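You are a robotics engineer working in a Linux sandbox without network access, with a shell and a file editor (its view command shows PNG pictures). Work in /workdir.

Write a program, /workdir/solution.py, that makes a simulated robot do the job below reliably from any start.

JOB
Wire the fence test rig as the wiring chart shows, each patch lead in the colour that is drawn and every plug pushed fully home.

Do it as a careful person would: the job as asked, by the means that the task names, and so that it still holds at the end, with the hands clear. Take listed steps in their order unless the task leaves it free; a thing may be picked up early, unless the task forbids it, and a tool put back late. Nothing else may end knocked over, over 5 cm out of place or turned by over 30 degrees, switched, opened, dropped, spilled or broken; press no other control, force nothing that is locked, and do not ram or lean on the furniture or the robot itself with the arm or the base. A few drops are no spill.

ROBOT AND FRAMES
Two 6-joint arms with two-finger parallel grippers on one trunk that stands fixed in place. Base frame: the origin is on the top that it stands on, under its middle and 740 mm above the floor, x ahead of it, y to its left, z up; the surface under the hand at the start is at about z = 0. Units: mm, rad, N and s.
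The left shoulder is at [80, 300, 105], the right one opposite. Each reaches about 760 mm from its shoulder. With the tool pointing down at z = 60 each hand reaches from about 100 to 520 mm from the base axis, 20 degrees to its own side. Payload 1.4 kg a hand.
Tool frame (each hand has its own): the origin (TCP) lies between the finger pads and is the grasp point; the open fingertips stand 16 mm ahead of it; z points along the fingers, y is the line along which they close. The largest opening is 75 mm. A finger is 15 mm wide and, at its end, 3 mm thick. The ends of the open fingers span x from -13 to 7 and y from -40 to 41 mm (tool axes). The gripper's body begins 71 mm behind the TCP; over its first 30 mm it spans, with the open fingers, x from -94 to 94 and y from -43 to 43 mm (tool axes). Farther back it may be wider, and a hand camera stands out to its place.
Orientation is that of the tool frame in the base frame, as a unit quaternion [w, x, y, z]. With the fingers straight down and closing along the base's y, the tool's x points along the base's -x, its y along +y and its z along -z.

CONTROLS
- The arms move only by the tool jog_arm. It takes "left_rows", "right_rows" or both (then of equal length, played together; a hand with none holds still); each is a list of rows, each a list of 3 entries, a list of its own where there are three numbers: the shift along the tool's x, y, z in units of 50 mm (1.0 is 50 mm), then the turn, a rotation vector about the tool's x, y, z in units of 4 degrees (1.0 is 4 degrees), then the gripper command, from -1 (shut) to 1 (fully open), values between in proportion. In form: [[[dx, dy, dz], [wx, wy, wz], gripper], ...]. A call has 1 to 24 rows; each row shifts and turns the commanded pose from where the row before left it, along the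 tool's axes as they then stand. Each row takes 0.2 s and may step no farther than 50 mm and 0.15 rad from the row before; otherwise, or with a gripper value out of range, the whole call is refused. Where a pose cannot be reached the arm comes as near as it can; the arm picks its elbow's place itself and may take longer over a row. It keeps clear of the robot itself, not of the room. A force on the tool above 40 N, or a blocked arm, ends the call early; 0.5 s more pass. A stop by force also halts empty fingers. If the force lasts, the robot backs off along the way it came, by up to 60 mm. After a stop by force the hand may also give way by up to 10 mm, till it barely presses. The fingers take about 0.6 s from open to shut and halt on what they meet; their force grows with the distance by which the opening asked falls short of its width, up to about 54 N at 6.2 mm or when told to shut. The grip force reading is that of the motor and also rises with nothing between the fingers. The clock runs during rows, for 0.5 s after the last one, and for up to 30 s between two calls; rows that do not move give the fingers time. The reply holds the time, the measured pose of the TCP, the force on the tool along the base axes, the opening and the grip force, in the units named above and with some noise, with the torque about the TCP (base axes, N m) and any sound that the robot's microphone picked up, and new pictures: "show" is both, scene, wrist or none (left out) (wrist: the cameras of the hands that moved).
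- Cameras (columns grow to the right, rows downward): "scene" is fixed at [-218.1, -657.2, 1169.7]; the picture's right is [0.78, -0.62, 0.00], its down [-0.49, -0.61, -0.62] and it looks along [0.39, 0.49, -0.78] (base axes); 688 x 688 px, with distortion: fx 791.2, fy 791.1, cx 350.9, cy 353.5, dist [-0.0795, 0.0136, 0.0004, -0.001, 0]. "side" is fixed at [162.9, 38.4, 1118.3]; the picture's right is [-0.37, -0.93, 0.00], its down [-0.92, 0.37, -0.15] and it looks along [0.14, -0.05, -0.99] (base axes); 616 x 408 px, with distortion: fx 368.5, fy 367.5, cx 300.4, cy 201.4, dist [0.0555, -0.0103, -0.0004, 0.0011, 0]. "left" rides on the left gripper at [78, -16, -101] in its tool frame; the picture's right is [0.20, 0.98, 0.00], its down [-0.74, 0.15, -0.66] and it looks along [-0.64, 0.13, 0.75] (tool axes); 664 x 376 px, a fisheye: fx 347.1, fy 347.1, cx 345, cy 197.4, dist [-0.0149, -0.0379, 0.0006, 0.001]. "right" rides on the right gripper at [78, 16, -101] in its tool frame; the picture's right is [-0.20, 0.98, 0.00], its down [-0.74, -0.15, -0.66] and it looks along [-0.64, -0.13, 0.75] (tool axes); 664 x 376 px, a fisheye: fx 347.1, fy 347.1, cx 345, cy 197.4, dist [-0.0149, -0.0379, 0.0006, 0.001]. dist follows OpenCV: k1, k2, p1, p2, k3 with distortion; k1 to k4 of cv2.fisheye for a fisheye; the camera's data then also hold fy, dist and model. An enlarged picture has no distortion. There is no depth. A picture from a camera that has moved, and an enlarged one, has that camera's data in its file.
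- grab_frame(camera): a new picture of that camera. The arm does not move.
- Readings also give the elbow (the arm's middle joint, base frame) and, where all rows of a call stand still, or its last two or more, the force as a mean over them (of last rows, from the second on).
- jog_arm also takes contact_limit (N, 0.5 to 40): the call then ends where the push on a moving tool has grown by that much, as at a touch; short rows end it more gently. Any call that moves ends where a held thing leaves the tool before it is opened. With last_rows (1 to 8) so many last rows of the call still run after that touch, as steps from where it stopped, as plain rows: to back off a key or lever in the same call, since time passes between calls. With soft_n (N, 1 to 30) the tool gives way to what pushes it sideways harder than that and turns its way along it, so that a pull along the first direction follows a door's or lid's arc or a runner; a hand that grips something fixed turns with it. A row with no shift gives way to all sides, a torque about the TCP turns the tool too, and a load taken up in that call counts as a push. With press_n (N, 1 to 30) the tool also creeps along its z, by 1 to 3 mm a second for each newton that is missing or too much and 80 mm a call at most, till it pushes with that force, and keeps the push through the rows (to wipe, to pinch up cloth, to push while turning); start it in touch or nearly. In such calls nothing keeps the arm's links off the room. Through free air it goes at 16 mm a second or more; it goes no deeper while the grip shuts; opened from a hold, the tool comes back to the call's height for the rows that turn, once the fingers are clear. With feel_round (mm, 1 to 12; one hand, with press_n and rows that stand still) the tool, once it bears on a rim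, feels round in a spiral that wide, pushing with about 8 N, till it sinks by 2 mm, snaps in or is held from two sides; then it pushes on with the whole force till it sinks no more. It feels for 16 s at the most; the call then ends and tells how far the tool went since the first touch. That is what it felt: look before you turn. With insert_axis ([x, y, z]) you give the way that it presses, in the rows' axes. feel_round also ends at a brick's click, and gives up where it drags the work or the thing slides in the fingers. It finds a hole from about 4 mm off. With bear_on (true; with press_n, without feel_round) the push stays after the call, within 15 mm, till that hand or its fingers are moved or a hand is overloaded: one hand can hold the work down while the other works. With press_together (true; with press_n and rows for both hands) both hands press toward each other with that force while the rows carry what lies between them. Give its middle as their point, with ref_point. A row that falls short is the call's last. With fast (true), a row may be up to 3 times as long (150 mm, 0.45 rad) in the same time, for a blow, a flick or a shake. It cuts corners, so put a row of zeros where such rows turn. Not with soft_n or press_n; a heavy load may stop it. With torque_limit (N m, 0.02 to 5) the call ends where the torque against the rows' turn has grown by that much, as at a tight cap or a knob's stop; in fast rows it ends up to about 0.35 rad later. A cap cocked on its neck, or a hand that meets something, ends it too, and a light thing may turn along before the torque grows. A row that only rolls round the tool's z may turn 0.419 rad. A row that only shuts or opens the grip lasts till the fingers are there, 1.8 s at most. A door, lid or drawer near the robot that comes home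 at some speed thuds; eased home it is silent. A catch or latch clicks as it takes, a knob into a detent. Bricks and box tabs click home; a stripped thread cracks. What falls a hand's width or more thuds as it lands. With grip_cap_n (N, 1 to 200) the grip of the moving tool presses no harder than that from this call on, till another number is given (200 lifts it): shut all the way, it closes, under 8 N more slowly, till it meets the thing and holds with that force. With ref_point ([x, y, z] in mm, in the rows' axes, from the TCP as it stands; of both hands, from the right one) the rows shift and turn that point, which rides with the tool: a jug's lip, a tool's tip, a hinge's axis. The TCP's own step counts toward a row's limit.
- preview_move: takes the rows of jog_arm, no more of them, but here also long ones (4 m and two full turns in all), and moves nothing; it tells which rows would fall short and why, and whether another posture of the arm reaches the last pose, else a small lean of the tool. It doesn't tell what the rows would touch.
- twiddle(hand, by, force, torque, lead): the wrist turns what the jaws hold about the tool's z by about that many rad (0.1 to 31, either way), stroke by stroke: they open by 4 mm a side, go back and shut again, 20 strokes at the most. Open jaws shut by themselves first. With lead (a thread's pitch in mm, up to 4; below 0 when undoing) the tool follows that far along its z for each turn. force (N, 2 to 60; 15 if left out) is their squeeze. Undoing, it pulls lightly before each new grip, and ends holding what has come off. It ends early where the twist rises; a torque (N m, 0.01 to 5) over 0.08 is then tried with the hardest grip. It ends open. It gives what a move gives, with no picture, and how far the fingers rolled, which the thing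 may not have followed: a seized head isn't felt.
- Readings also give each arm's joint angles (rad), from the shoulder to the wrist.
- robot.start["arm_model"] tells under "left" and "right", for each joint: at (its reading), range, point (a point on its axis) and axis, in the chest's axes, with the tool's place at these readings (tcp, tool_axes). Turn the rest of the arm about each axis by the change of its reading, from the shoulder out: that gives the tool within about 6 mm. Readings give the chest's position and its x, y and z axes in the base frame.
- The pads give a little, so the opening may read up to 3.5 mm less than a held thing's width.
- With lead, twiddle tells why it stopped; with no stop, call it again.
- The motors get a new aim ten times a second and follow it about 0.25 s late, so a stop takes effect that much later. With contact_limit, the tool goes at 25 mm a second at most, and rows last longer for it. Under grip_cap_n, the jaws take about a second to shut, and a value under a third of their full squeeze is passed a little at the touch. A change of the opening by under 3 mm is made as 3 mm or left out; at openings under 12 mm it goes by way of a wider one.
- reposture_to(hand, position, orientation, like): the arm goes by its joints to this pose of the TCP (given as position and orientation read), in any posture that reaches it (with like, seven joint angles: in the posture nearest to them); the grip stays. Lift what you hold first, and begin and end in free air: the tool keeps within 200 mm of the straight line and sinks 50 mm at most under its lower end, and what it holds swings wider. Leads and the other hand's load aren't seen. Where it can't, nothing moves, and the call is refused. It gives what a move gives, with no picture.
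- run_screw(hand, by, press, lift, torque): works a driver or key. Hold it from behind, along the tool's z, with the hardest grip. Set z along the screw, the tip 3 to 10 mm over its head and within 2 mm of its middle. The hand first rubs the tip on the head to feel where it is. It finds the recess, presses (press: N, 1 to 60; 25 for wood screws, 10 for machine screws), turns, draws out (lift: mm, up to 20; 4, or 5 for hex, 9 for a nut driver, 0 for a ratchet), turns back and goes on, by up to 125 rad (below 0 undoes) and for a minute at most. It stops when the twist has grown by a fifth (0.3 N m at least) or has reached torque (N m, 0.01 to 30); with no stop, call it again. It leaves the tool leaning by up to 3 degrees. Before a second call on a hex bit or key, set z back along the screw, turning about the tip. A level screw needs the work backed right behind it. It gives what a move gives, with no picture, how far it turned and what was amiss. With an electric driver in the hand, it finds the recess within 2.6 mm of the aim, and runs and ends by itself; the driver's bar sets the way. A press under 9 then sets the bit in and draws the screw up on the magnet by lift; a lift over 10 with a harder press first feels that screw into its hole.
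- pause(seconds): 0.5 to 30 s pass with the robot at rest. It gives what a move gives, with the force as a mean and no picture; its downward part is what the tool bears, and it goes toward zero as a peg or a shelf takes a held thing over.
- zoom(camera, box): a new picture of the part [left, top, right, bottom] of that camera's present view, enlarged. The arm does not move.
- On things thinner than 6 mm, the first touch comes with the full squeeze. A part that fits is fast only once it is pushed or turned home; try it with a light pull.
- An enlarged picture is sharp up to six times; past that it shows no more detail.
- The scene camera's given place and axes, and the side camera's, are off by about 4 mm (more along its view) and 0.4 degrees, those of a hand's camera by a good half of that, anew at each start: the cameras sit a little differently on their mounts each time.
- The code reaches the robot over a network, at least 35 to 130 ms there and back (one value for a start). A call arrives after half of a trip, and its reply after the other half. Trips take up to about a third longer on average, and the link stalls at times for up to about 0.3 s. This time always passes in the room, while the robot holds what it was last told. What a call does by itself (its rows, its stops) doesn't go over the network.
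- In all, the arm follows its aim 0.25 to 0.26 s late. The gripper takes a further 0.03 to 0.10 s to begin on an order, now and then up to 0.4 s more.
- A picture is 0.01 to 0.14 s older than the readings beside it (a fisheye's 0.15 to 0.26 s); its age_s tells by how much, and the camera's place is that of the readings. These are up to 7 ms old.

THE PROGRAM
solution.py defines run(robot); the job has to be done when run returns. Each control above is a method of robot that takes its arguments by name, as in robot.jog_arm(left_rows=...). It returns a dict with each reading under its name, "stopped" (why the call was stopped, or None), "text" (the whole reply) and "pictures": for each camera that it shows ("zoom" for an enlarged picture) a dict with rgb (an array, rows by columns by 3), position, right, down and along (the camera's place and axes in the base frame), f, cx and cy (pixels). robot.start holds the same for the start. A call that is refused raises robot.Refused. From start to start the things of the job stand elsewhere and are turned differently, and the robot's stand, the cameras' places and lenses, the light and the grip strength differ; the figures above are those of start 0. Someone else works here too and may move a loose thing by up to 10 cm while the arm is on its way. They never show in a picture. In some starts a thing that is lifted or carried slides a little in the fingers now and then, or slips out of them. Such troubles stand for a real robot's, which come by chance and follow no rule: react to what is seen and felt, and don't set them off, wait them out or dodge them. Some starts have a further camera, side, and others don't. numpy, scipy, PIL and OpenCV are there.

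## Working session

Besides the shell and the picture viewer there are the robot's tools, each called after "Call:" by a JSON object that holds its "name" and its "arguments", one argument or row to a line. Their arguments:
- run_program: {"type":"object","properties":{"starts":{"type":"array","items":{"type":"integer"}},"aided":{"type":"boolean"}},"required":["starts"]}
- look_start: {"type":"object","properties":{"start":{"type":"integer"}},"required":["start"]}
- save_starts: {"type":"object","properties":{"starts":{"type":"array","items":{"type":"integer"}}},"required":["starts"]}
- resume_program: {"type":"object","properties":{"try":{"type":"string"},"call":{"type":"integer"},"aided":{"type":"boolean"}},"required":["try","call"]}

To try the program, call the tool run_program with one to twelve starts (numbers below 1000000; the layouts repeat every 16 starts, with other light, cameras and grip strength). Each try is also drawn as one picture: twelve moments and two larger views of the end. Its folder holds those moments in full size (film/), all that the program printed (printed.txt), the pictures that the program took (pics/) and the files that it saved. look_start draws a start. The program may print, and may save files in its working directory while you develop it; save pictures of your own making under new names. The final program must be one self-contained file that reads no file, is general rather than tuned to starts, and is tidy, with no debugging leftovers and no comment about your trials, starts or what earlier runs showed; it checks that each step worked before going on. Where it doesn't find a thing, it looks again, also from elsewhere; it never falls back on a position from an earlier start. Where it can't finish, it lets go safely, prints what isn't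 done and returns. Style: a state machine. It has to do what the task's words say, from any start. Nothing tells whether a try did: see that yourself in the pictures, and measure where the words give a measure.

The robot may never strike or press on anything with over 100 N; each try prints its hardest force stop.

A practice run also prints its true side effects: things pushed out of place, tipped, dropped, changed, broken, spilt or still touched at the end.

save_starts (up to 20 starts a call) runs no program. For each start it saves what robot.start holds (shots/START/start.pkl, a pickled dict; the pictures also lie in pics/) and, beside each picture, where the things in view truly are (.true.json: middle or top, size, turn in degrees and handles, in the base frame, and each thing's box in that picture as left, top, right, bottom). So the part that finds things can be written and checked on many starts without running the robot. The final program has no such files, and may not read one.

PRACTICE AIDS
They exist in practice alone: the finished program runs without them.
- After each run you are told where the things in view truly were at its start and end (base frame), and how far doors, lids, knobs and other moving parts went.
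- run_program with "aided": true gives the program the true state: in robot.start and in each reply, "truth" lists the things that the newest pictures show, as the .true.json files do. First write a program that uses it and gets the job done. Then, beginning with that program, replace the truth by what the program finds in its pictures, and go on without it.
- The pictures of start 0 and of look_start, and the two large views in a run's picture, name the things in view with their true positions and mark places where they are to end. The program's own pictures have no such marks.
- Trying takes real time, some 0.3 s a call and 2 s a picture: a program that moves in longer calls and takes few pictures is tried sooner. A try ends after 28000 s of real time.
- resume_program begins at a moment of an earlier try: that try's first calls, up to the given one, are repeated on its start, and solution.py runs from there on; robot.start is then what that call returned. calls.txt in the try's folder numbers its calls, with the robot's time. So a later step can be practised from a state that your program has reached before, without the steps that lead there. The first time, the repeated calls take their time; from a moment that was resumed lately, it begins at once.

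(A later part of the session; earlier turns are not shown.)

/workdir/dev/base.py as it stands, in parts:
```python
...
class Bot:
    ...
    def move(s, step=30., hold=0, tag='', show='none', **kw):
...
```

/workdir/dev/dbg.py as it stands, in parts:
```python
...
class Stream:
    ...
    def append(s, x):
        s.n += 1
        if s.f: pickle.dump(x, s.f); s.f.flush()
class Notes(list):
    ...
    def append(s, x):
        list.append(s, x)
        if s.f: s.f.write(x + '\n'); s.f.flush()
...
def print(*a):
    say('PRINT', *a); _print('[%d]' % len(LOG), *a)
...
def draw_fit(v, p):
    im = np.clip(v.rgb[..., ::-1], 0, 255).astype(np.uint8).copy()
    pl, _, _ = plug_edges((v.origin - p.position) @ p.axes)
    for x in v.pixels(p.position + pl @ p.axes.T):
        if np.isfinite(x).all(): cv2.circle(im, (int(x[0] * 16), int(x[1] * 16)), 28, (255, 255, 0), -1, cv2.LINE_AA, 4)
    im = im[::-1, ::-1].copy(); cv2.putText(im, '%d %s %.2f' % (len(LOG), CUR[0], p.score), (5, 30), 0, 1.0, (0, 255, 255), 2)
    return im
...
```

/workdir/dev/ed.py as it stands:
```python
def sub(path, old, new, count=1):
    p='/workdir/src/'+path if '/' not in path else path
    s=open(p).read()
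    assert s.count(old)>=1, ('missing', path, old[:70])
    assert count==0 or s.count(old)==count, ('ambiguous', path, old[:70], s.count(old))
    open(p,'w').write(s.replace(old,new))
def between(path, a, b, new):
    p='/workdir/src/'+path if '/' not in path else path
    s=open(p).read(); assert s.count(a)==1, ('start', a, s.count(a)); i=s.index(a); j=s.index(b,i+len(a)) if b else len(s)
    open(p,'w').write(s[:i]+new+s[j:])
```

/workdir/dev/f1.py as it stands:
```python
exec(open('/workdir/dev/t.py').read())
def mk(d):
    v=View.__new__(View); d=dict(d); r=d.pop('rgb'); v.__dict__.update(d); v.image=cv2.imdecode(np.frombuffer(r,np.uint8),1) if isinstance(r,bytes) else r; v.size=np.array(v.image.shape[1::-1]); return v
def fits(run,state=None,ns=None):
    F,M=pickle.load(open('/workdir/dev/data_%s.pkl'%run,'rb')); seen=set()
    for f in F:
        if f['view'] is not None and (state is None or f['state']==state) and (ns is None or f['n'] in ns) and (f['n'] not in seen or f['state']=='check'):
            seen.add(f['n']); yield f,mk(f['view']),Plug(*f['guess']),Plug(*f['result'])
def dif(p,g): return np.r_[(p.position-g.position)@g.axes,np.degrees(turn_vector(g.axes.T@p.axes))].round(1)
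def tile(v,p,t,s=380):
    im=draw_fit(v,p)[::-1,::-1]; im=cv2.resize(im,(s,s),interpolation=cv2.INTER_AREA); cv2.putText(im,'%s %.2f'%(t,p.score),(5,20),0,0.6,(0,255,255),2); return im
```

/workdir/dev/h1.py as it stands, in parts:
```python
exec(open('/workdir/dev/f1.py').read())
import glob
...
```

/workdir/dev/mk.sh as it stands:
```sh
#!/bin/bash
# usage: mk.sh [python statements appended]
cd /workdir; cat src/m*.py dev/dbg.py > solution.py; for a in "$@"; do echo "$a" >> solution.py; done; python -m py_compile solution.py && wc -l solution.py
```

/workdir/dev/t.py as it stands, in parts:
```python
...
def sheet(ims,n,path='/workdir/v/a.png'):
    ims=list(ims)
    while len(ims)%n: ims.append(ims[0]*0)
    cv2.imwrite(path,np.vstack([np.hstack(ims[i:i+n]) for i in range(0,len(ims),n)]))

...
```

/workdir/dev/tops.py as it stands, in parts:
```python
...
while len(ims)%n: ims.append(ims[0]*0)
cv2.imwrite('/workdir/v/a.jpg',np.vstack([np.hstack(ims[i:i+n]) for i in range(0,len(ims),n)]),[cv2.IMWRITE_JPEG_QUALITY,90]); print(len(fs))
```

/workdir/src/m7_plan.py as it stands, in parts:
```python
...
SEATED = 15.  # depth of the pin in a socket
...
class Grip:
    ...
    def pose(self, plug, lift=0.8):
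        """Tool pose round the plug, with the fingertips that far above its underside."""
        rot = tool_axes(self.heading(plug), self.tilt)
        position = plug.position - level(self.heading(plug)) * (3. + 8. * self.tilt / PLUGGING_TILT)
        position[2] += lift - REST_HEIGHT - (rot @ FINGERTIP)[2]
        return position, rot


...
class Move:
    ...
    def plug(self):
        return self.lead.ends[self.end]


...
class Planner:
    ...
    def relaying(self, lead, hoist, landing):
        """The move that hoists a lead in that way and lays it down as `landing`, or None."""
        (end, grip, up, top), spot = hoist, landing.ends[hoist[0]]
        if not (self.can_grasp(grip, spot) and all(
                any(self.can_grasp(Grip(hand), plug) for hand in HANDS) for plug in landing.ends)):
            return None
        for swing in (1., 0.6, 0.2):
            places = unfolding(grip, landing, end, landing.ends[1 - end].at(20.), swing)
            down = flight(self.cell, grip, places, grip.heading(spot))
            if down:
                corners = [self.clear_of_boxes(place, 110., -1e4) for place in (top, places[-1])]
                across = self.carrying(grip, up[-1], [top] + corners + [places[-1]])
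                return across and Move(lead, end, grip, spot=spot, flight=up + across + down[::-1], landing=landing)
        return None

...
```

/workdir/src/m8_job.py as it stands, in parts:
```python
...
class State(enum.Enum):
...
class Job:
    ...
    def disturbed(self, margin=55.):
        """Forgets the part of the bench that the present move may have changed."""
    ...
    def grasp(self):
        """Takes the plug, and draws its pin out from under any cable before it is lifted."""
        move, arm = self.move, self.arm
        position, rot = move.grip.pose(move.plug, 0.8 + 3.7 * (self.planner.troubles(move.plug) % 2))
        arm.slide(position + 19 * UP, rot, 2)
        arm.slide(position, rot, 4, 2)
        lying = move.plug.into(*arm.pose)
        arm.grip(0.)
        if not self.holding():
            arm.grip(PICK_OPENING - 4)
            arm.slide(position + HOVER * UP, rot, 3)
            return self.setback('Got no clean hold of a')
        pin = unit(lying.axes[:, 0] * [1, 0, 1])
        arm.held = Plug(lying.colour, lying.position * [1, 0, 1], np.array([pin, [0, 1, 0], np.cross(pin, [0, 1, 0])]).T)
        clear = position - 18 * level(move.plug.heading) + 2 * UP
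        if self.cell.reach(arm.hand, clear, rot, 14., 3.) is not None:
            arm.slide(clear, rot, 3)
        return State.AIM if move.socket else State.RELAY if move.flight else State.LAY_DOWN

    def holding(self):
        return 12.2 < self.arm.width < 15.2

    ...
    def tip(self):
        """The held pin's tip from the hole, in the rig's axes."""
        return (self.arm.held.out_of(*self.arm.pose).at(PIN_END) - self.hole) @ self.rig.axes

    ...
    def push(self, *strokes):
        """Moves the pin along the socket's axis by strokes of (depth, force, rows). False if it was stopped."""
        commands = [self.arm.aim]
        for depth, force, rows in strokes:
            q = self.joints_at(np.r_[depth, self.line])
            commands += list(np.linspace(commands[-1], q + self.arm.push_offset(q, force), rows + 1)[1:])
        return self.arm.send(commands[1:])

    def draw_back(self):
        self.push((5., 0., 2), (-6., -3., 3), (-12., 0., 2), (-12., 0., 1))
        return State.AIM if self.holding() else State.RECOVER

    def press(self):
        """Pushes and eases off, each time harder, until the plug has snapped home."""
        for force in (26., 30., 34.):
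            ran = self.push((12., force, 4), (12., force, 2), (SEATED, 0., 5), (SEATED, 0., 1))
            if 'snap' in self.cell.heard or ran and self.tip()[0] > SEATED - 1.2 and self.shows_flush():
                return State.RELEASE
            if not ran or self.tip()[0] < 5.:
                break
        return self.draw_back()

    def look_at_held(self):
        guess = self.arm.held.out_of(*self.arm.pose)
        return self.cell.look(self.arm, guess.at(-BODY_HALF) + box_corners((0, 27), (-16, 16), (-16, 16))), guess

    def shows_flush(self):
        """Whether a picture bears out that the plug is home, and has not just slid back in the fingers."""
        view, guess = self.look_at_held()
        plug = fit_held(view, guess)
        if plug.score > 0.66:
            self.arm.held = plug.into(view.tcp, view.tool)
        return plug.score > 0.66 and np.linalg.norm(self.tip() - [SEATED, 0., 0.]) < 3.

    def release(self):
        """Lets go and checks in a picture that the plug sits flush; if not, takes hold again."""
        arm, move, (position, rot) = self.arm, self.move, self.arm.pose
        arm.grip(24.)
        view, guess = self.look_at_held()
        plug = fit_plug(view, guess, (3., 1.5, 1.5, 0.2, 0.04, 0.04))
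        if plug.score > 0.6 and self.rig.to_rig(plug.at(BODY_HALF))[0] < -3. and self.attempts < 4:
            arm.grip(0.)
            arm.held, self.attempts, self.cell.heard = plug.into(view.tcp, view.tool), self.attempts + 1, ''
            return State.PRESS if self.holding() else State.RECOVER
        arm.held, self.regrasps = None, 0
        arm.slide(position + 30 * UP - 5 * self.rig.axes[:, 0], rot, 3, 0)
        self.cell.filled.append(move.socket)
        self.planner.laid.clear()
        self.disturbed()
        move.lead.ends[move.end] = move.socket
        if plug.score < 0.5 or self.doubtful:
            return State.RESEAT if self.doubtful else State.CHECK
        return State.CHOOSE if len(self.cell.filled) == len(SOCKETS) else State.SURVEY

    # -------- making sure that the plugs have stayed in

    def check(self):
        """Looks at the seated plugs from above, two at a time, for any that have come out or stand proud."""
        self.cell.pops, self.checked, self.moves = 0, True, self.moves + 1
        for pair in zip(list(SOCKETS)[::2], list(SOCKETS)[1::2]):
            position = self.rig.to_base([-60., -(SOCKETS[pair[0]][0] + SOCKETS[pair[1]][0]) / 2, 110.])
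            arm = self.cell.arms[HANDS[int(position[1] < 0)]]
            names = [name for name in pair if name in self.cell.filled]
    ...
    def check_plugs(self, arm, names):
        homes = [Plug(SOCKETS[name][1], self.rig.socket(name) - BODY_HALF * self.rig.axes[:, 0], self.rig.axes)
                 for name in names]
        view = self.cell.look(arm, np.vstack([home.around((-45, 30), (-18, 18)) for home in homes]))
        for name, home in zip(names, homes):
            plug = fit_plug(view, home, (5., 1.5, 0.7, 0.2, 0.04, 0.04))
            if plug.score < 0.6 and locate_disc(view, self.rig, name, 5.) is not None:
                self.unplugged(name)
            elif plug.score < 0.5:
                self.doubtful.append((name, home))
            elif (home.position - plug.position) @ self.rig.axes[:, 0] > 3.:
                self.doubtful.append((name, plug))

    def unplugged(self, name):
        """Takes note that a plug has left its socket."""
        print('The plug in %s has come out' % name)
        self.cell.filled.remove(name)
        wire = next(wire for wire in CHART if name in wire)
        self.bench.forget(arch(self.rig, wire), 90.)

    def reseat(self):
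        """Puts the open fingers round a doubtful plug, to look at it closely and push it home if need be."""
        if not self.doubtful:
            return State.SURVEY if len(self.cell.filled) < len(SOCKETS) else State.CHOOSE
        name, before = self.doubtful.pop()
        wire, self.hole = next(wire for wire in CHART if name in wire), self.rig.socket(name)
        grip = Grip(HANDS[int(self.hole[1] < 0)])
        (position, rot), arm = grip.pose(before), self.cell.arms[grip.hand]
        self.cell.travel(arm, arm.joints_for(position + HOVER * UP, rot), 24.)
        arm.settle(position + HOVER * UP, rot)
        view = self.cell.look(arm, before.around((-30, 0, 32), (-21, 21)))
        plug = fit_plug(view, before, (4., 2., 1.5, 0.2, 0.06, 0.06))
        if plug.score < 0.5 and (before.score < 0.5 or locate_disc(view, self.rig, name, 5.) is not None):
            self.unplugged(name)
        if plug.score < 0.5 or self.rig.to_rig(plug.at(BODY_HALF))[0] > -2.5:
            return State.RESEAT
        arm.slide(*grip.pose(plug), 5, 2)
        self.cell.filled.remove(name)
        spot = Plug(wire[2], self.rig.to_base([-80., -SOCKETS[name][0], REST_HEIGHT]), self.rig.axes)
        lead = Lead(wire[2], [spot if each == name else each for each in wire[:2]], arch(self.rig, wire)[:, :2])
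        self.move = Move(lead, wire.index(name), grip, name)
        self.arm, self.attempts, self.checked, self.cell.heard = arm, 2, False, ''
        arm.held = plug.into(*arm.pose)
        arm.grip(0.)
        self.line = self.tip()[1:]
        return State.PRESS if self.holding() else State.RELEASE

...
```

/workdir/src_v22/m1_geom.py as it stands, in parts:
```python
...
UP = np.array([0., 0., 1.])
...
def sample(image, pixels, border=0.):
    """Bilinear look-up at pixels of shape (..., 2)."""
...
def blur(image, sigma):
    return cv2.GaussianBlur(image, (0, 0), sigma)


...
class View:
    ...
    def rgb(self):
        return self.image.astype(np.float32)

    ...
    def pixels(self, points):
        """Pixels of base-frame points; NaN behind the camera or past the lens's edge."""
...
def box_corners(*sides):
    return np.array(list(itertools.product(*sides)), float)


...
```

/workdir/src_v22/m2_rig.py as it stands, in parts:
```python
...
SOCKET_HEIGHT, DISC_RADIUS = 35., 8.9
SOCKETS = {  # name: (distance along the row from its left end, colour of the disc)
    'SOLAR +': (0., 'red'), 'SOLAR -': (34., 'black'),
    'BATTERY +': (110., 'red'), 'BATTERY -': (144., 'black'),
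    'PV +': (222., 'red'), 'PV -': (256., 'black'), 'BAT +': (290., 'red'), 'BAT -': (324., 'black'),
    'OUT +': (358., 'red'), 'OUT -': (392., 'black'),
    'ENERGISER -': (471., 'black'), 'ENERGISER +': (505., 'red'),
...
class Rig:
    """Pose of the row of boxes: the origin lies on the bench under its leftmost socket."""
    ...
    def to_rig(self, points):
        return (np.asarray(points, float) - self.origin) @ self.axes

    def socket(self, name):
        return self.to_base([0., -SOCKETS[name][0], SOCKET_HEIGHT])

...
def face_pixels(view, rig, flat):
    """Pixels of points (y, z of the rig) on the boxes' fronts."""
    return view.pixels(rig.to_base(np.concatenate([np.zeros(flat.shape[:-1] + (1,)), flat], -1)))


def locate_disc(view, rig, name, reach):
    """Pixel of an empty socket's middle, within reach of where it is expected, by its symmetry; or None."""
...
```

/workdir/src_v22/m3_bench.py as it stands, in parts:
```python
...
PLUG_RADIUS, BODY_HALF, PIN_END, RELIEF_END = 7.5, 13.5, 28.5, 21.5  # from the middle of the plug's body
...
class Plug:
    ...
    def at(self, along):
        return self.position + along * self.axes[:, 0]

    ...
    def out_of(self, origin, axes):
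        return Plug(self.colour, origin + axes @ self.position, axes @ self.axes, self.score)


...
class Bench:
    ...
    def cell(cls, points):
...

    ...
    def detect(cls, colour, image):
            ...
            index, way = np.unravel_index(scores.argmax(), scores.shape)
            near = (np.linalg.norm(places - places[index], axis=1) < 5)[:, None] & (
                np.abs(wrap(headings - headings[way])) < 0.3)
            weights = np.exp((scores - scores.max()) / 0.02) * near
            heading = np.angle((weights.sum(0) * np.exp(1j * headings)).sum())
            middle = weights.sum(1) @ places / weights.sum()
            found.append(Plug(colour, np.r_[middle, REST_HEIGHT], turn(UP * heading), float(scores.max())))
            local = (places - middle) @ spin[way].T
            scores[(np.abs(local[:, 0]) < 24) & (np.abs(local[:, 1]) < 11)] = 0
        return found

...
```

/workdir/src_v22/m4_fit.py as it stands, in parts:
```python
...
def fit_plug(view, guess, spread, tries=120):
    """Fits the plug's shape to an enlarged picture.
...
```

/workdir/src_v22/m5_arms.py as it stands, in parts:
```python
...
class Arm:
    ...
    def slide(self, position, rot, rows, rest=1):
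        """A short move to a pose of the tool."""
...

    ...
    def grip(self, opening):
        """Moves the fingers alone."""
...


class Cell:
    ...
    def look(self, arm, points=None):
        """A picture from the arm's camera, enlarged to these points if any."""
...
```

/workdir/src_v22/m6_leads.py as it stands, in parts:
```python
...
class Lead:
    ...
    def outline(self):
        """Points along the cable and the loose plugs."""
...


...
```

```bash
cd /workdir; cat > dev/h2.py <<'EOF'
exec(open('/workdir/dev/f1.py').read())
ims=[]
for run,ks in (('022_start30',(14,15,8)),('022_start24',(8,9,14)),('022_start27',(0,2,4))):
    L=list(fits(run,'check'))
    for k in ks:
        f,v,g,p=L[k]; im=draw_fit(v,p)[::-1,::-1].copy(); rig=Rig(*f['rig'])
        c=v.pixels(g.at(6)).astype(int); sc=v.focal[0]/np.linalg.norm(g.position-v.origin); h=int(26*sc)
        im=np.pad(im[::-1,::-1] if 0 else im,((h,h),(h,h),(0,0)))[c[1]:c[1]+2*h,c[0]:c[0]+2*h][::-1,::-1]
        im=cv2.resize(im,(400,400),interpolation=cv2.INTER_CUBIC); cv2.putText(im,'%s %d %.2f sc%.1f'%(run[4:],k,p.score,sc),(5,20),0,0.6,(0,255,255),2); ims.append(im)
sheet(ims,3,'/workdir/v/a.jpg')
EOF
export OMP_NUM_THREADS=1; python dev/h2.py
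```

```text
(no output)
```

View /workdir/v/a.jpg

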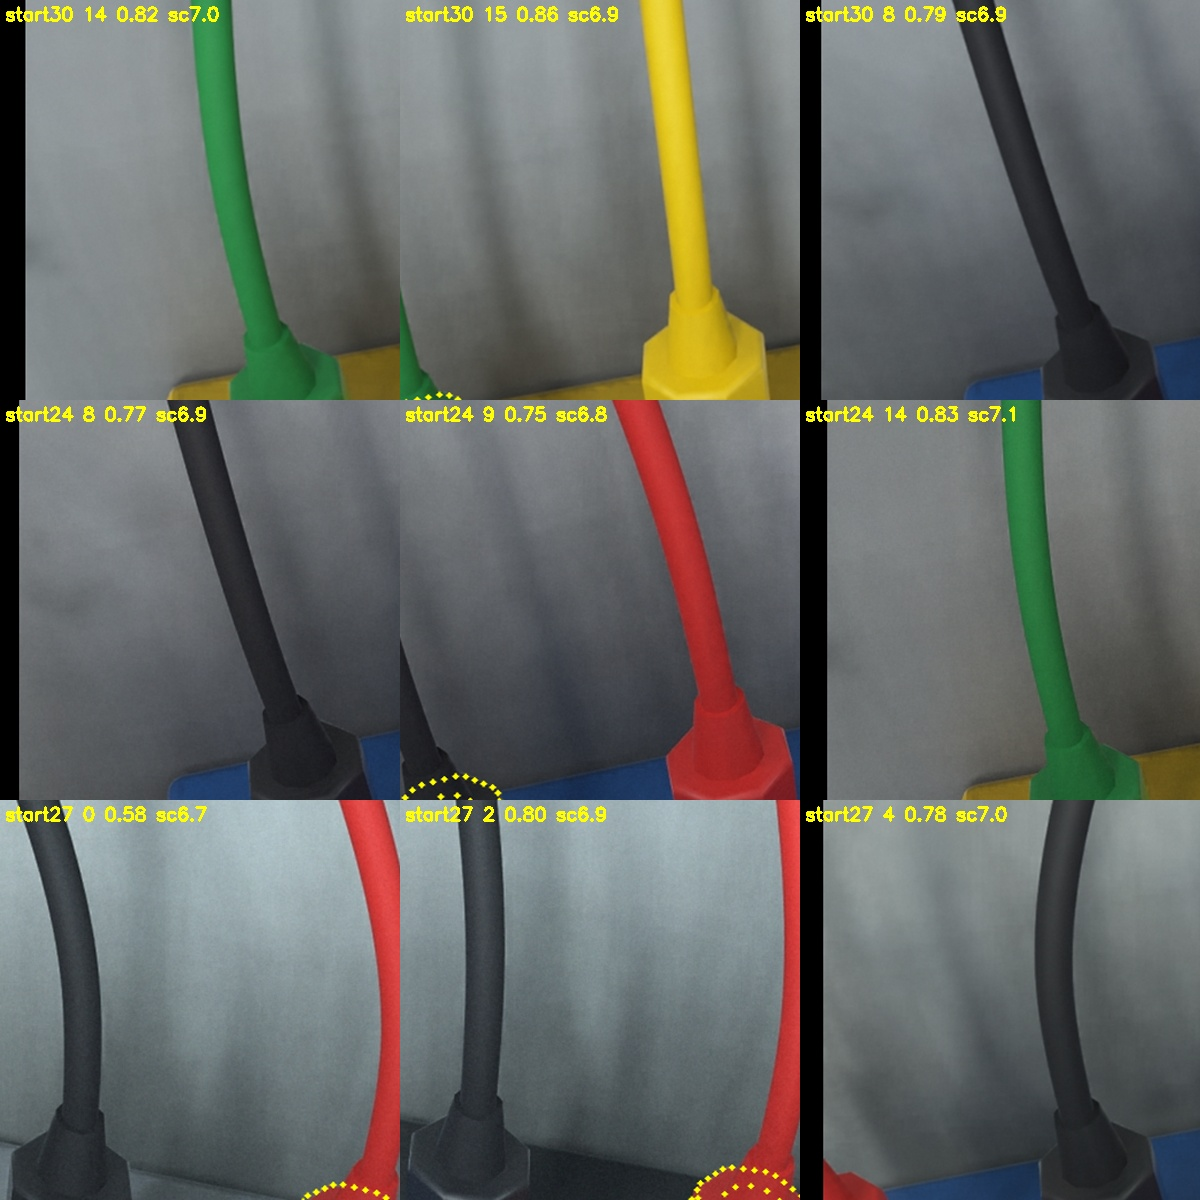

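```bash
cd /workdir; sed -i 's/im=draw_fit(v,p)\[::-1,::-1\].copy()/im=bgr(v)/' dev/h2.py; export OMP_NUM_THREADS=1; python dev/h2.py
```

```text
(no output)
```

View /workdir/v/a.jpg

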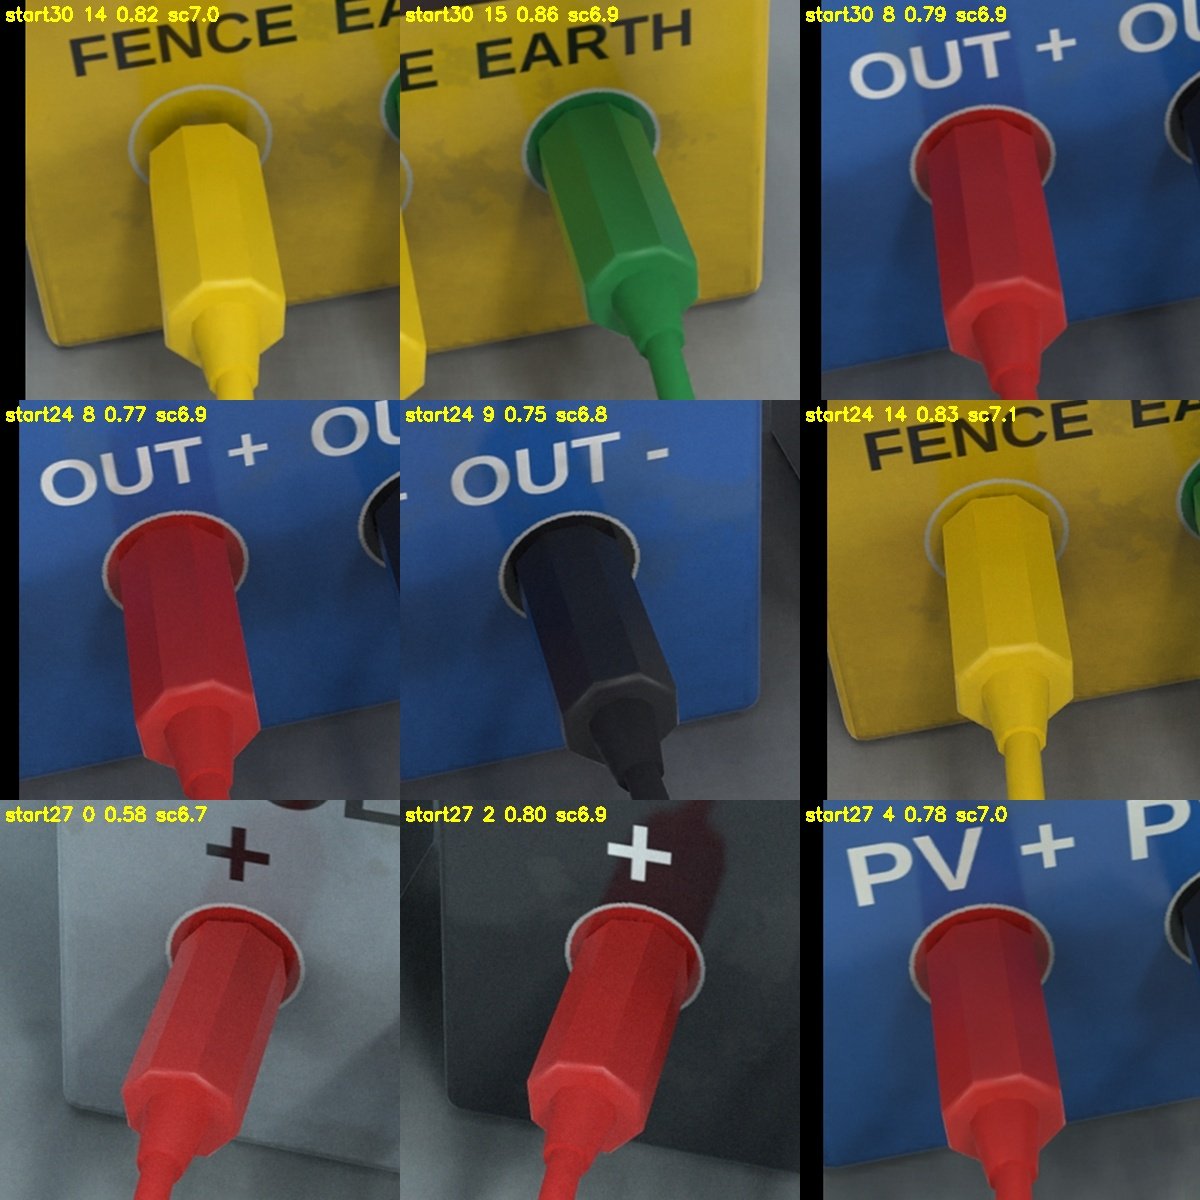

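```bash
cd /workdir; cat > dev/h1.py <<'EOF'
exec(open('/workdir/dev/f1.py').read())
def protrusion(view, rig, name, plug):
    """How far a plug, seen from above, stands proud of the upper arc of its socket's white outline."""
    angles, steps = np.linspace(0., math.pi, 25), np.arange(-6., 6., 0.2)
    middles = box_corners(steps, steps) + [-SOCKETS[name][0], SOCKET_HEIGHT]
    spokes, white = np.stack([np.cos(angles), np.sin(angles)], 1), np.log(blur(view.rgb.min(-1), 1.) + 20.)
    inner, outer = [sample(white, face_pixels(view, rig, middles[:, None] + spokes * (DISC_RADIUS + way)))
                    for way in (-0.35, 0.35)]
    merit = np.tanh((outer - inner) / 0.3).mean(1)
    height = middles[merit.argmax(), 1]
    eye, front = rig.to_rig(view.origin), rig.to_rig(plug.at(BODY_HALF))
    return -(eye + (front - eye) * (height - eye[2]) / (front[2] - eye[2]))[0], merit.max()
for st in sys.argv[1].split(','):
  for run in sys.argv[2:]:
    out=[]
    for f,v,g,p in fits(run,st):
        rig=Rig(*f['rig']); name=min(SOCKETS,key=lambda n:np.linalg.norm(rig.socket(n)-g.at(13.5)))
        d,m=protrusion(v,rig,name,p)
        out.append('%4.1f%s%s'%(d,'' if m>0.6 else '[%.2f]'%m,'' if p.score>0.6 else '(%.2f)'%p.score))
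    print(st,run,' '.join(out))
EOF
export OMP_NUM_THREADS=1; time python dev/h1.py check 022_start19 022_start22 022_start24 022_start27 022_start30 022_start31 022_start16 020_start1 020_start10 020_start12
```

```text
check 022_start19  0.2 -0.0 -0.3  0.2 -0.6 -0.1 -0.4 -0.1 -0.5 -0.7 -0.5 -0.5 -0.1 -0.8 -0.4 -0.8
check 022_start22 -0.2 -0.7 -0.6 -0.2 -0.8 -0.6 -0.3 -0.4 -0.5 -0.5 -0.4 -0.5 -0.2 -0.8 -0.2 -0.2
check 022_start24 -0.1 -0.3 -0.4 -0.0 -0.3 -0.3 -0.5 -0.2 -0.4 -0.3 -0.3 -0.8 -0.5 -0.4  0.2 -0.3
check 022_start27  0.1(0.58)  0.0 -0.3 -0.3 -0.5 -0.6 -0.5 -0.4 -0.5 -0.7 -0.3 -0.5 -0.2 -0.9 -0.7 -0.5
check 022_start30 -0.0 -0.1 -0.3 -0.2 -0.6 -0.3 -0.4 -0.5 -0.3 -0.2 -0.2 -0.3 -0.6 -0.4  4.5 -0.3
check 022_start31 -0.3 -0.1 -0.4 -0.1 -0.5 -0.1 -0.1 -0.5 -0.8 -0.5 -0.3 -0.4 -0.5 -0.7 -0.5 -0.3Traceback (most recent call last):
  File "/workdir/dev/h1.py", line 16, in <module>
    for f,v,g,p in fits(run,st):
                   ~~~~^^^^^^^^
  File "<string>", line 5, in fits
FileNotFoundError: [Errno 2] No such file or directory: '/workdir/dev/data_022_start16.pkl'

real	0m6.018s
user	0m5.153s
sys	0m0.720s
```

```bash
cd /workdir; awk -F'[][]' '$2>=366 && $2<=389' runs/022_start30/notes.txt | cut -c1-170; echo; awk -F'[][]' '$2>=274 && $2<=299' runs/022_start30/notes.txt | cut -c1-170
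```

```text
[367] survey -> CHOOSE t=808 cpu=2.0 calls=6 
[367] choose -> INSPECT t=808 cpu=1.5 calls=0 MOVE 14: right yellow end 1 u=766 hd=-52 -> METER FENCE 
[370]   settle err [ 0.6  0.4 -0.1] fric [1.9 7.6 9.  5.9 4.2 3.3]
[371]   fit 0.84 yellow [ 329.3 -400.9    8.9] moved [-3.6  3.   2. ] [ 5.3 -0.2  1.2] in hand [  7.4   2.2 -34.7]
[371] inspect -> GRASP t=816 cpu=0.7 calls=4 
[372]   slide err [-0.7 -0.  -1.6] [-0.3  0.3 -0.1] tipz 18.9
[373]   slide err [-1.2 -0.6  1.3] [-0.3  0.3 -0.3] tipz 2.9
[374]   grip 0.0 13.2 58.5
[375]   slide err [-0.3 -0.9  0.2] [-0.3 -0.  -0.2] tipz 3.8
[375] grasp -> AIM t=822 cpu=0.0 calls=4 
[378]   settle err [-0.3  0.  -1.4] fric [ 1.6  8.1 10.9  6.4  3.6  3.3]
[379]   fit 0.83 yellow [ 377.2 -289.9   34.1] moved [ 0.9 -0.1  0.5] [ 7.8 -0.1  0.1] in hand [ 12.1  -0.1 -10.6]
[379]   ring [-0.   0.5  0.3]
[379] aim -> SEEK t=832 cpu=2.2 calls=4 tip [-9.5 -0.7 -1.4]
[382]   push (10.0, 10.0, 2) [12.6 -0.3  1.5] [-5.34, 0.27, -4.83]
[382] seek -> PRESS t=840 cpu=0.1 calls=3 tip [12.6 -0.3  1.5]
[383]   push (12.0, 26.0, 4) [13.5 -0.9 -0.2] None
[384]   push (12.0, 30.0, 4) [14.1 -0.8  0.1] None
[385]   fit 0.86 yellow [ 400.2 -289.9   35.4] moved [-0.7  0.1  0.2] [ 0.3 -0.   0.2] in hand [ 11.5  -0.  -10.4]
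[385] press -> RELEASE t=847 cpu=0.3 calls=3 
[386]   grip 24.0 24.3 0.0
[387]   fit 0.89 yellow [ 399.2 -289.7   35.4] moved [-1.1 -0.1 -1. ] [-0.4  0.  -0.2] in hand [ 10.4  -0.  -11.5]
[388]   slide err [ 2.   0.8 -0.3] [ 0.3 -0.4  0.1] tipz 59.7
[388] release -> SURVEY t=850 cpu=0.5 calls=3 

[275]   settle err [-0.2  0.3  0.5] fric [ 2.4  8.3 10.1  9.9  5.1  4. ]
[276]   fit 0.92 green [ 376.7 -343.9    8.2] moved [-0.2  1.8  1.3] [1.3 0.1 0.1] in hand [ 11.2   1.5 -36. ]
[276] inspect -> GRASP t=607 cpu=0.7 calls=4 
[277]   slide err [-0.  -0.3 -2.4] [ 0.2 -0.1 -0.1] tipz 17.5
[278]   slide err [0.2 0.3 1.1] [ 0.  -0.2  0. ] tipz 2.0
[279]   grip 0.0 13.5 57.9
[280]   slide err [ 0.6 -2.  -0.3] [-0.3 -0.5  0.1] tipz 2.7
[280] grasp -> AIM t=613 cpu=0.0 calls=4 
[283]   settle err [-1.2  0.9 -1.8] fric [ 2.1  6.4  9.5 10.   5.2  4.8]
[284]   fit 0.85 green [ 375.2 -322.8   34.4] moved [-0.4 -0.   1.2] [-3.1  0.6  0.1] in hand [10.6 -0.  -9.7]
[284]   ring [ 0.  -0.7  0.6]
[284] aim -> SEEK t=622 cpu=2.3 calls=4 tip [-11.7   1.7  -1.6]
[287]   push (10.0, 10.0, 2) [ 6.  -0.3  0.2] [-14.93, 1.02, 2.44]
[287] seek -> PRESS t=631 cpu=0.1 calls=3 tip [ 6.  -0.3  0.2]
[288]   push (12.0, 26.0, 4) [ 4.1 -0.8 -5. ] None
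[289]   push (5.0, 0.0, 2) [-11.5  -1.1   0.6] None
[289] press -> AIM t=636 cpu=0.0 calls=2 
[290]   slide err [-1.1 -0.5 -0.4] [0.  0.2 0. ] tipz 28.9
[292]   settle err [ 0.3 -0.7  0.2] fric [2.9 6.  9.5 9.5 5.9 4.7]
[293]   fit 0.85 green [ 378.  -325.2   35.6] moved [ 0.8 -0.  -0.2] [ 0.7 -0.5 -0. ] in hand [11.4 -0.  -9.9]
[293]   ring [ 0.  -0.3  0.6]
[293] aim -> SEEK t=640 cpu=0.4 calls=4 tip [-8.8 -1.1  0.4]
[296]   push (10.0, 10.0, 2) [13.8  1.3  1.2] [-8.19, 0.98, -4.33]
[296] seek -> PRESS t=649 cpu=0.1 calls=3 tip [13.8  1.3  1.2]
[297] heard snap
[297]   push (12.0, 26.0, 4) [18.2 -0.5  0.2] None
[297] press -> RELEASE t=652 cpu=0.0 calls=1 
[298]   grip 24.0 24.6 0.0
[299]   fit 0.89 green [ 402.9 -324.5   35.5] moved [ 1.2  0.3 -0.6] [-0.2  0.3 -0.1] in hand [ 12.6   0.3 -10.6]
```

```bash
cd /workdir; cat > /tmp/e.py <<'EOF'
exec(open('/workdir/dev/ed.py').read())
open('/workdir/src/m4_fit.py','a').write('''

def protrusion(view, rig, name, plug):
    """How far a plug, seen from above, stands proud of the upper arc of its socket's white outline."""
    angles, steps = np.linspace(0., math.pi, 25), np.arange(-6., 6., 0.2)
    middles = box_corners(steps, steps) + [-SOCKETS[name][0], SOCKET_HEIGHT]
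    spokes, white = np.stack([np.cos(angles), np.sin(angles)], 1), np.log(blur(view.rgb.min(-1), 1.) + 20.)
    inner, outer = [sample(white, face_pixels(view, rig, middles[:, None] + spokes * (DISC_RADIUS + way)))
                    for way in (-0.35, 0.35)]
    height = middles[np.tanh((outer - inner) / 0.3).sum(1).argmax(), 1]
    eye, front = rig.to_rig(view.origin), rig.to_rig(plug.at(BODY_HALF))
    return -(eye + (front - eye) * (height - eye[2]) / (front[2] - eye[2]))[0]
''')
between('m8_job.py','    def draw_back(self):','    # -------- making sure','''    def draw_back(self):
        """Draws the pin out again with a light pull. A plug that withstands it is home already."""
        self.push((5., 0., 2), (-6., -3., 3), (-12., 0., 2), (-12., 0., 1))
        if self.holding() and self.tip()[0] > SEATED - 5.:
            self.push((SEATED, 0., 5), (SEATED, 0., 1))
            return State.RELEASE
        return State.AIM if self.holding() else State.RECOVER

    def press(self):
        """Pushes and eases off, each time harder, until the plug is heard to snap home."""
        for force in np.array([26., 30., 34.]) + min(2. * self.attempts - 2., 5.):
            ran = self.push((12., force, 4), (12., force, 2), (SEATED, 0., 5), (SEATED, 0., 1))
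            if 'snap' in self.cell.heard:
                return State.RELEASE
            if not ran or self.tip()[0] < 5.:
                break
        return self.draw_back()

    def release(self):
        """Lets go, and sees in a picture whether the plug stays in its socket."""
        arm, move, (position, rot) = self.arm, self.move, self.arm.pose
        guess, arm.held, self.regrasps = arm.held.out_of(position, rot), None, 0
        arm.grip(24.)
        view = self.cell.look(arm, guess.at(-BODY_HALF) + box_corners((0, 27), (-16, 16), (-16, 16)))
        plug = fit_plug(view, guess, (3., 1.5, 1.5, 0.2, 0.04, 0.04))
        arm.slide(position + 30 * UP - 5 * self.rig.axes[:, 0], rot, 3, 0)
        self.cell.filled.append(move.socket)
        self.planner.laid.clear()
        self.disturbed()
        move.lead.ends[move.end] = move.socket
        if self.doubtful:
            return State.RESEAT
        if plug.score < 0.5 or self.rig.to_rig(plug.at(BODY_HALF))[0] < -4.:
            return State.CHECK
        return State.CHOOSE if len(self.cell.filled) == len(SOCKETS) else State.SURVEY

''')
sub('m8_job.py','''            elif (home.position - plug.position) @ self.rig.axes[:, 0] > 3.:
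''','''            elif protrusion(view, self.rig, name, plug) > 1.5:
''')
sub('m8_job.py','''        if plug.score < 0.5 and (before.score < 0.5 or locate_disc(view, self.rig, name, 5.) is not None):
            self.unplugged(name)
        if plug.score < 0.5 or self.rig.to_rig(plug.at(BODY_HALF))[0] > -2.5:
            return State.RESEAT
''','''        if plug.score < 0.5 and (before.score < 0.5 or locate_disc(view, self.rig, name, 5.) is not None):
            self.unplugged(name)
            return State.RESEAT
        if before.score < 0.5 and self.rig.to_rig(plug.at(BODY_HALF))[0] > -2.5:
            return State.RESEAT
        plug = before if plug.score < 0.5 else plug
''')
sub('m8_job.py','''        arm.slide(position, rot, 4, 2)
        lying =''','''        arm.slide(position, rot, 4, 2)
        short = position[2] - arm.pose[0][2]
        if short < -3.:  # a finger rests on a cable
            arm.slide(position + 1.5 * short * UP, rot, 2, 2)
        lying =''')
sub('m3_bench.py','(np.abs(local[:, 0]) < 24)','(np.abs(local[:, 0]) < 34)')
EOF
python /tmp/e.py; grep -h -B3 "grip 0.0" runs/02[02]*/notes.txt | grep "slide err" | awk 'NR%2==0' | sed 's/.*slide err \[//; s/\].*tipz/ /' | awk '{print $3}' | sort -n | awk '{a[NR]=$1} END{print NR, a[1], a[int(NR*.1)], a[int(NR*.5)], a[int(NR*.9)], a[int(NR*.95)], a[int(NR*.98)], a[NR-2],a[NR-1],a[NR]}'; cat dev/l1.py
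```

```text
311 -4.8 0.6 1.3 2.2 2.7 3.8 6.4 7.3 8.6
exec(open('/workdir/dev/t.py').read())
rows=[]
for run in ('020_start1','020_start10','020_start12','019_start2','019_start4','019_start5','019_start7','019_start0','019_start1'):
    F,M=pickle.load(open('/workdir/dev/data_%s.pkl'%run,'rb')); st=pickle.load(open('/workdir/shots/%s/start.pkl'%run.split('start')[1],'rb'))
    class R: start=st
    cell=Cell(R)
    for a,b in zip(M,M[1:]):
        if a['landing'] and b['n']-a['n']>12:
            L=[Plug(*e) for e in a['landing']]; c=[[Plug(*e) for e in l[1]] for l in b['leads'] if l[0]==L[0].colour and not any(isinstance(e,str) for e in l[1])]
            if not c: continue
            g=min(c,key=lambda e:sum(np.linalg.norm(x.position-y.position) for x,y in zip(e,L))); e=a['end']; grip=Grip(*a['grip'])
            cell.calibration.rig=Rig(*a['rig']); cell.filled[:]=a['filled']; land=resting(L[0].colour,(L[0].position+L[1].position)/2,L[0].heading)
            sw=next((s for s in (1.,.6,.2) if flight(cell,grip,unfolding(grip,land,e,land.ends[1-e].at(20.),s),grip.heading(L[e]))),0)
            d=lambda k:np.r_[((g[k].position-L[k].position)@L[k].axes)[:2]*[1,1-2*k],np.degrees(wrap(g[k].heading-L[k].heading))*(1-2*k)]
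            rows.append((sw,grip.tilt,run,a['n'],d(e),d(1-e)))
for sw in (1.,.6,.2,0):
    r=[x for x in rows if x[0]==sw]
    if r:
        print('swing',sw,len(r),'held med',np.median([x[4] for x in r],0),'p80',np.percentile(np.abs([x[4] for x in r]),80,0),'other med',np.median([x[5] for x in r],0),'p80',np.percentile(np.abs([x[5] for x in r]),80,0))
        for x in r:
            if np.abs(np.r_[x[4],x[5]]).max()>32: print('    ',x[2],x[3],'%.1f'%x[1],x[4].round(),x[5].round())
```

```bash
cd /workdir; sed -i "s/for run in ('020_start1',/for run in ('022_start19','022_start22','022_start24','022_start27','022_start30','022_start31','020_start1',/; s/%run.split('start')\[1\]/%(int(run.split('start')[1])%16)/" dev/l1.py; export OMP_NUM_THREADS=1; time python dev/l1.py
```

```text
swing 1.0 72 held med [ 2.99 -0.02 -2.7 ] p80 [ 8.82  4.8  17.44] other med [-6.88 -7.77  4.25] p80 [30.18 22.27 20.98]
     022_start24 83 0.7 [-40. -44. 156.] [ -17.  -53. -179.]
     022_start27 203 0.7 [-6. -4. -9.] [-43. -12.  -3.]
     022_start30 134 0.7 [6. 4. 4.] [ 35. -39. -21.]
     022_start31 392 0.7 [ 263. -231.  -31.] [245. 199.  23.]
     020_start1 68 0.7 [14.  9. 19.] [ 70.  -1. -16.]
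     020_start1 273 0.7 [ 1. -3.  2.] [44. 14. -5.]
     020_start10 439 0.7 [9. 8. 3.] [  18.  -14. -177.]
     020_start12 69 0.3 [-15.   5. 169.] [  7. -21. -11.]
     020_start12 310 0.7 [5. 2. 7.] [ 43.  -8. -12.]
     020_start12 384 0.7 [ -6. -27. 174.] [-17. -54. 175.]
     020_start12 410 0.7 [-20.   8. 179.] [-50. -14.   1.]
     019_start2 68 0.7 [-13.   4. 157.] [-31.  12.  18.]
     019_start5 517 0.7 [12. -6. 33.] [-26.  -9. 133.]
     019_start0 370 0.7 [-3. -3. -8.] [-39. -57. -28.]
     019_start0 391 0.7 [ 7. -0. -6.] [ 33. -72. -24.]
     019_start0 413 0.7 [  25. -306.   -8.] [-79. 382. 168.]
     019_start1 66 0.7 [ 10.  -8. -20.] [-61.  32.  34.]
     019_start1 86 0.7 [5. 3. 7.] [ 56. -14. -16.]
     019_start1 371 0.7 [-152.  -18. -176.] [ -5. -46.  26.]
     019_start1 391 0.7 [-0. -1. -1.] [-44. -15. -43.]
     019_start1 522 0.0 [5. 4. 3.] [44.  1.  4.]
swing 0.6 22 held med [ 1.84  2.02 -0.93] p80 [3.77 4.03 7.07] other med [ 8.72 -5.43 -0.54] p80 [28.41 19.26 11.14]
     022_start31 406 0.7 [-1.  2. -0.] [-39.   9.  -4.]
     019_start2 176 0.7 [0. 4. 0.] [49. 22.  1.]
     019_start2 544 0.7 [ 2. -6. -0.] [-24. -64. -29.]
     019_start5 499 0.7 [ -2.   4. 173.] [  -1.  -13. -171.]
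     019_start0 709 0.0 [ 36. -57.   4.] [-171. -113. -163.]
     019_start0 819 0.7 [   2.   -0. -154.] [56. 18. -6.]
swing 0.2 30 held med [ 2.11  1.76 -0.42] p80 [6.54 3.7  9.07] other med [24.04  5.49  4.33] p80 [38.21 29.23 11.9 ]
     022_start19 489 0.7 [ 2.  2. -1.] [35. -3. -5.]
     022_start27 412 0.7 [4. 2. 5.] [ 33.   3. -12.]
     022_start27 568 0.7 [8. 2. 2.] [38.  7. -3.]
     020_start1 448 0.7 [16. 16. 29.] [ 77.   4. -17.]
     020_start1 465 0.7 [13. 18. 48.] [105.  34. -18.]
     020_start1 482 0.7 [ 2. -0.  5.] [ 39.   9. -11.]
     020_start10 533 0.7 [ 4. -2.  0.] [23. 52. 13.]
     019_start4 333 0.7 [11. -1. -6.] [ 54. -30. -11.]
     019_start7 393 0.3 [ 7.  3. 19.] [82. 47. -1.]
     019_start7 460 0.7 [6. 1. 0.] [49. -3.  4.]
real	0m13.901s
user	0m13.345s
sys	0m0.348s
```

```bash
cd /workdir; cat > /tmp/e.py <<'EOF'
exec(open('/workdir/dev/ed.py').read())
sub('m7_plan.py','landing.ends[1 - end].at(20.), swing)','landing.ends[1 - end].at(39. * swing - 12.), swing)')
EOF
python /tmp/e.py; bash dev/mk.sh; awk 'length>120 {print FILENAME":"FNR": "length}' src/*.py | wc -l
```

```text
2436 solution.py
20
```

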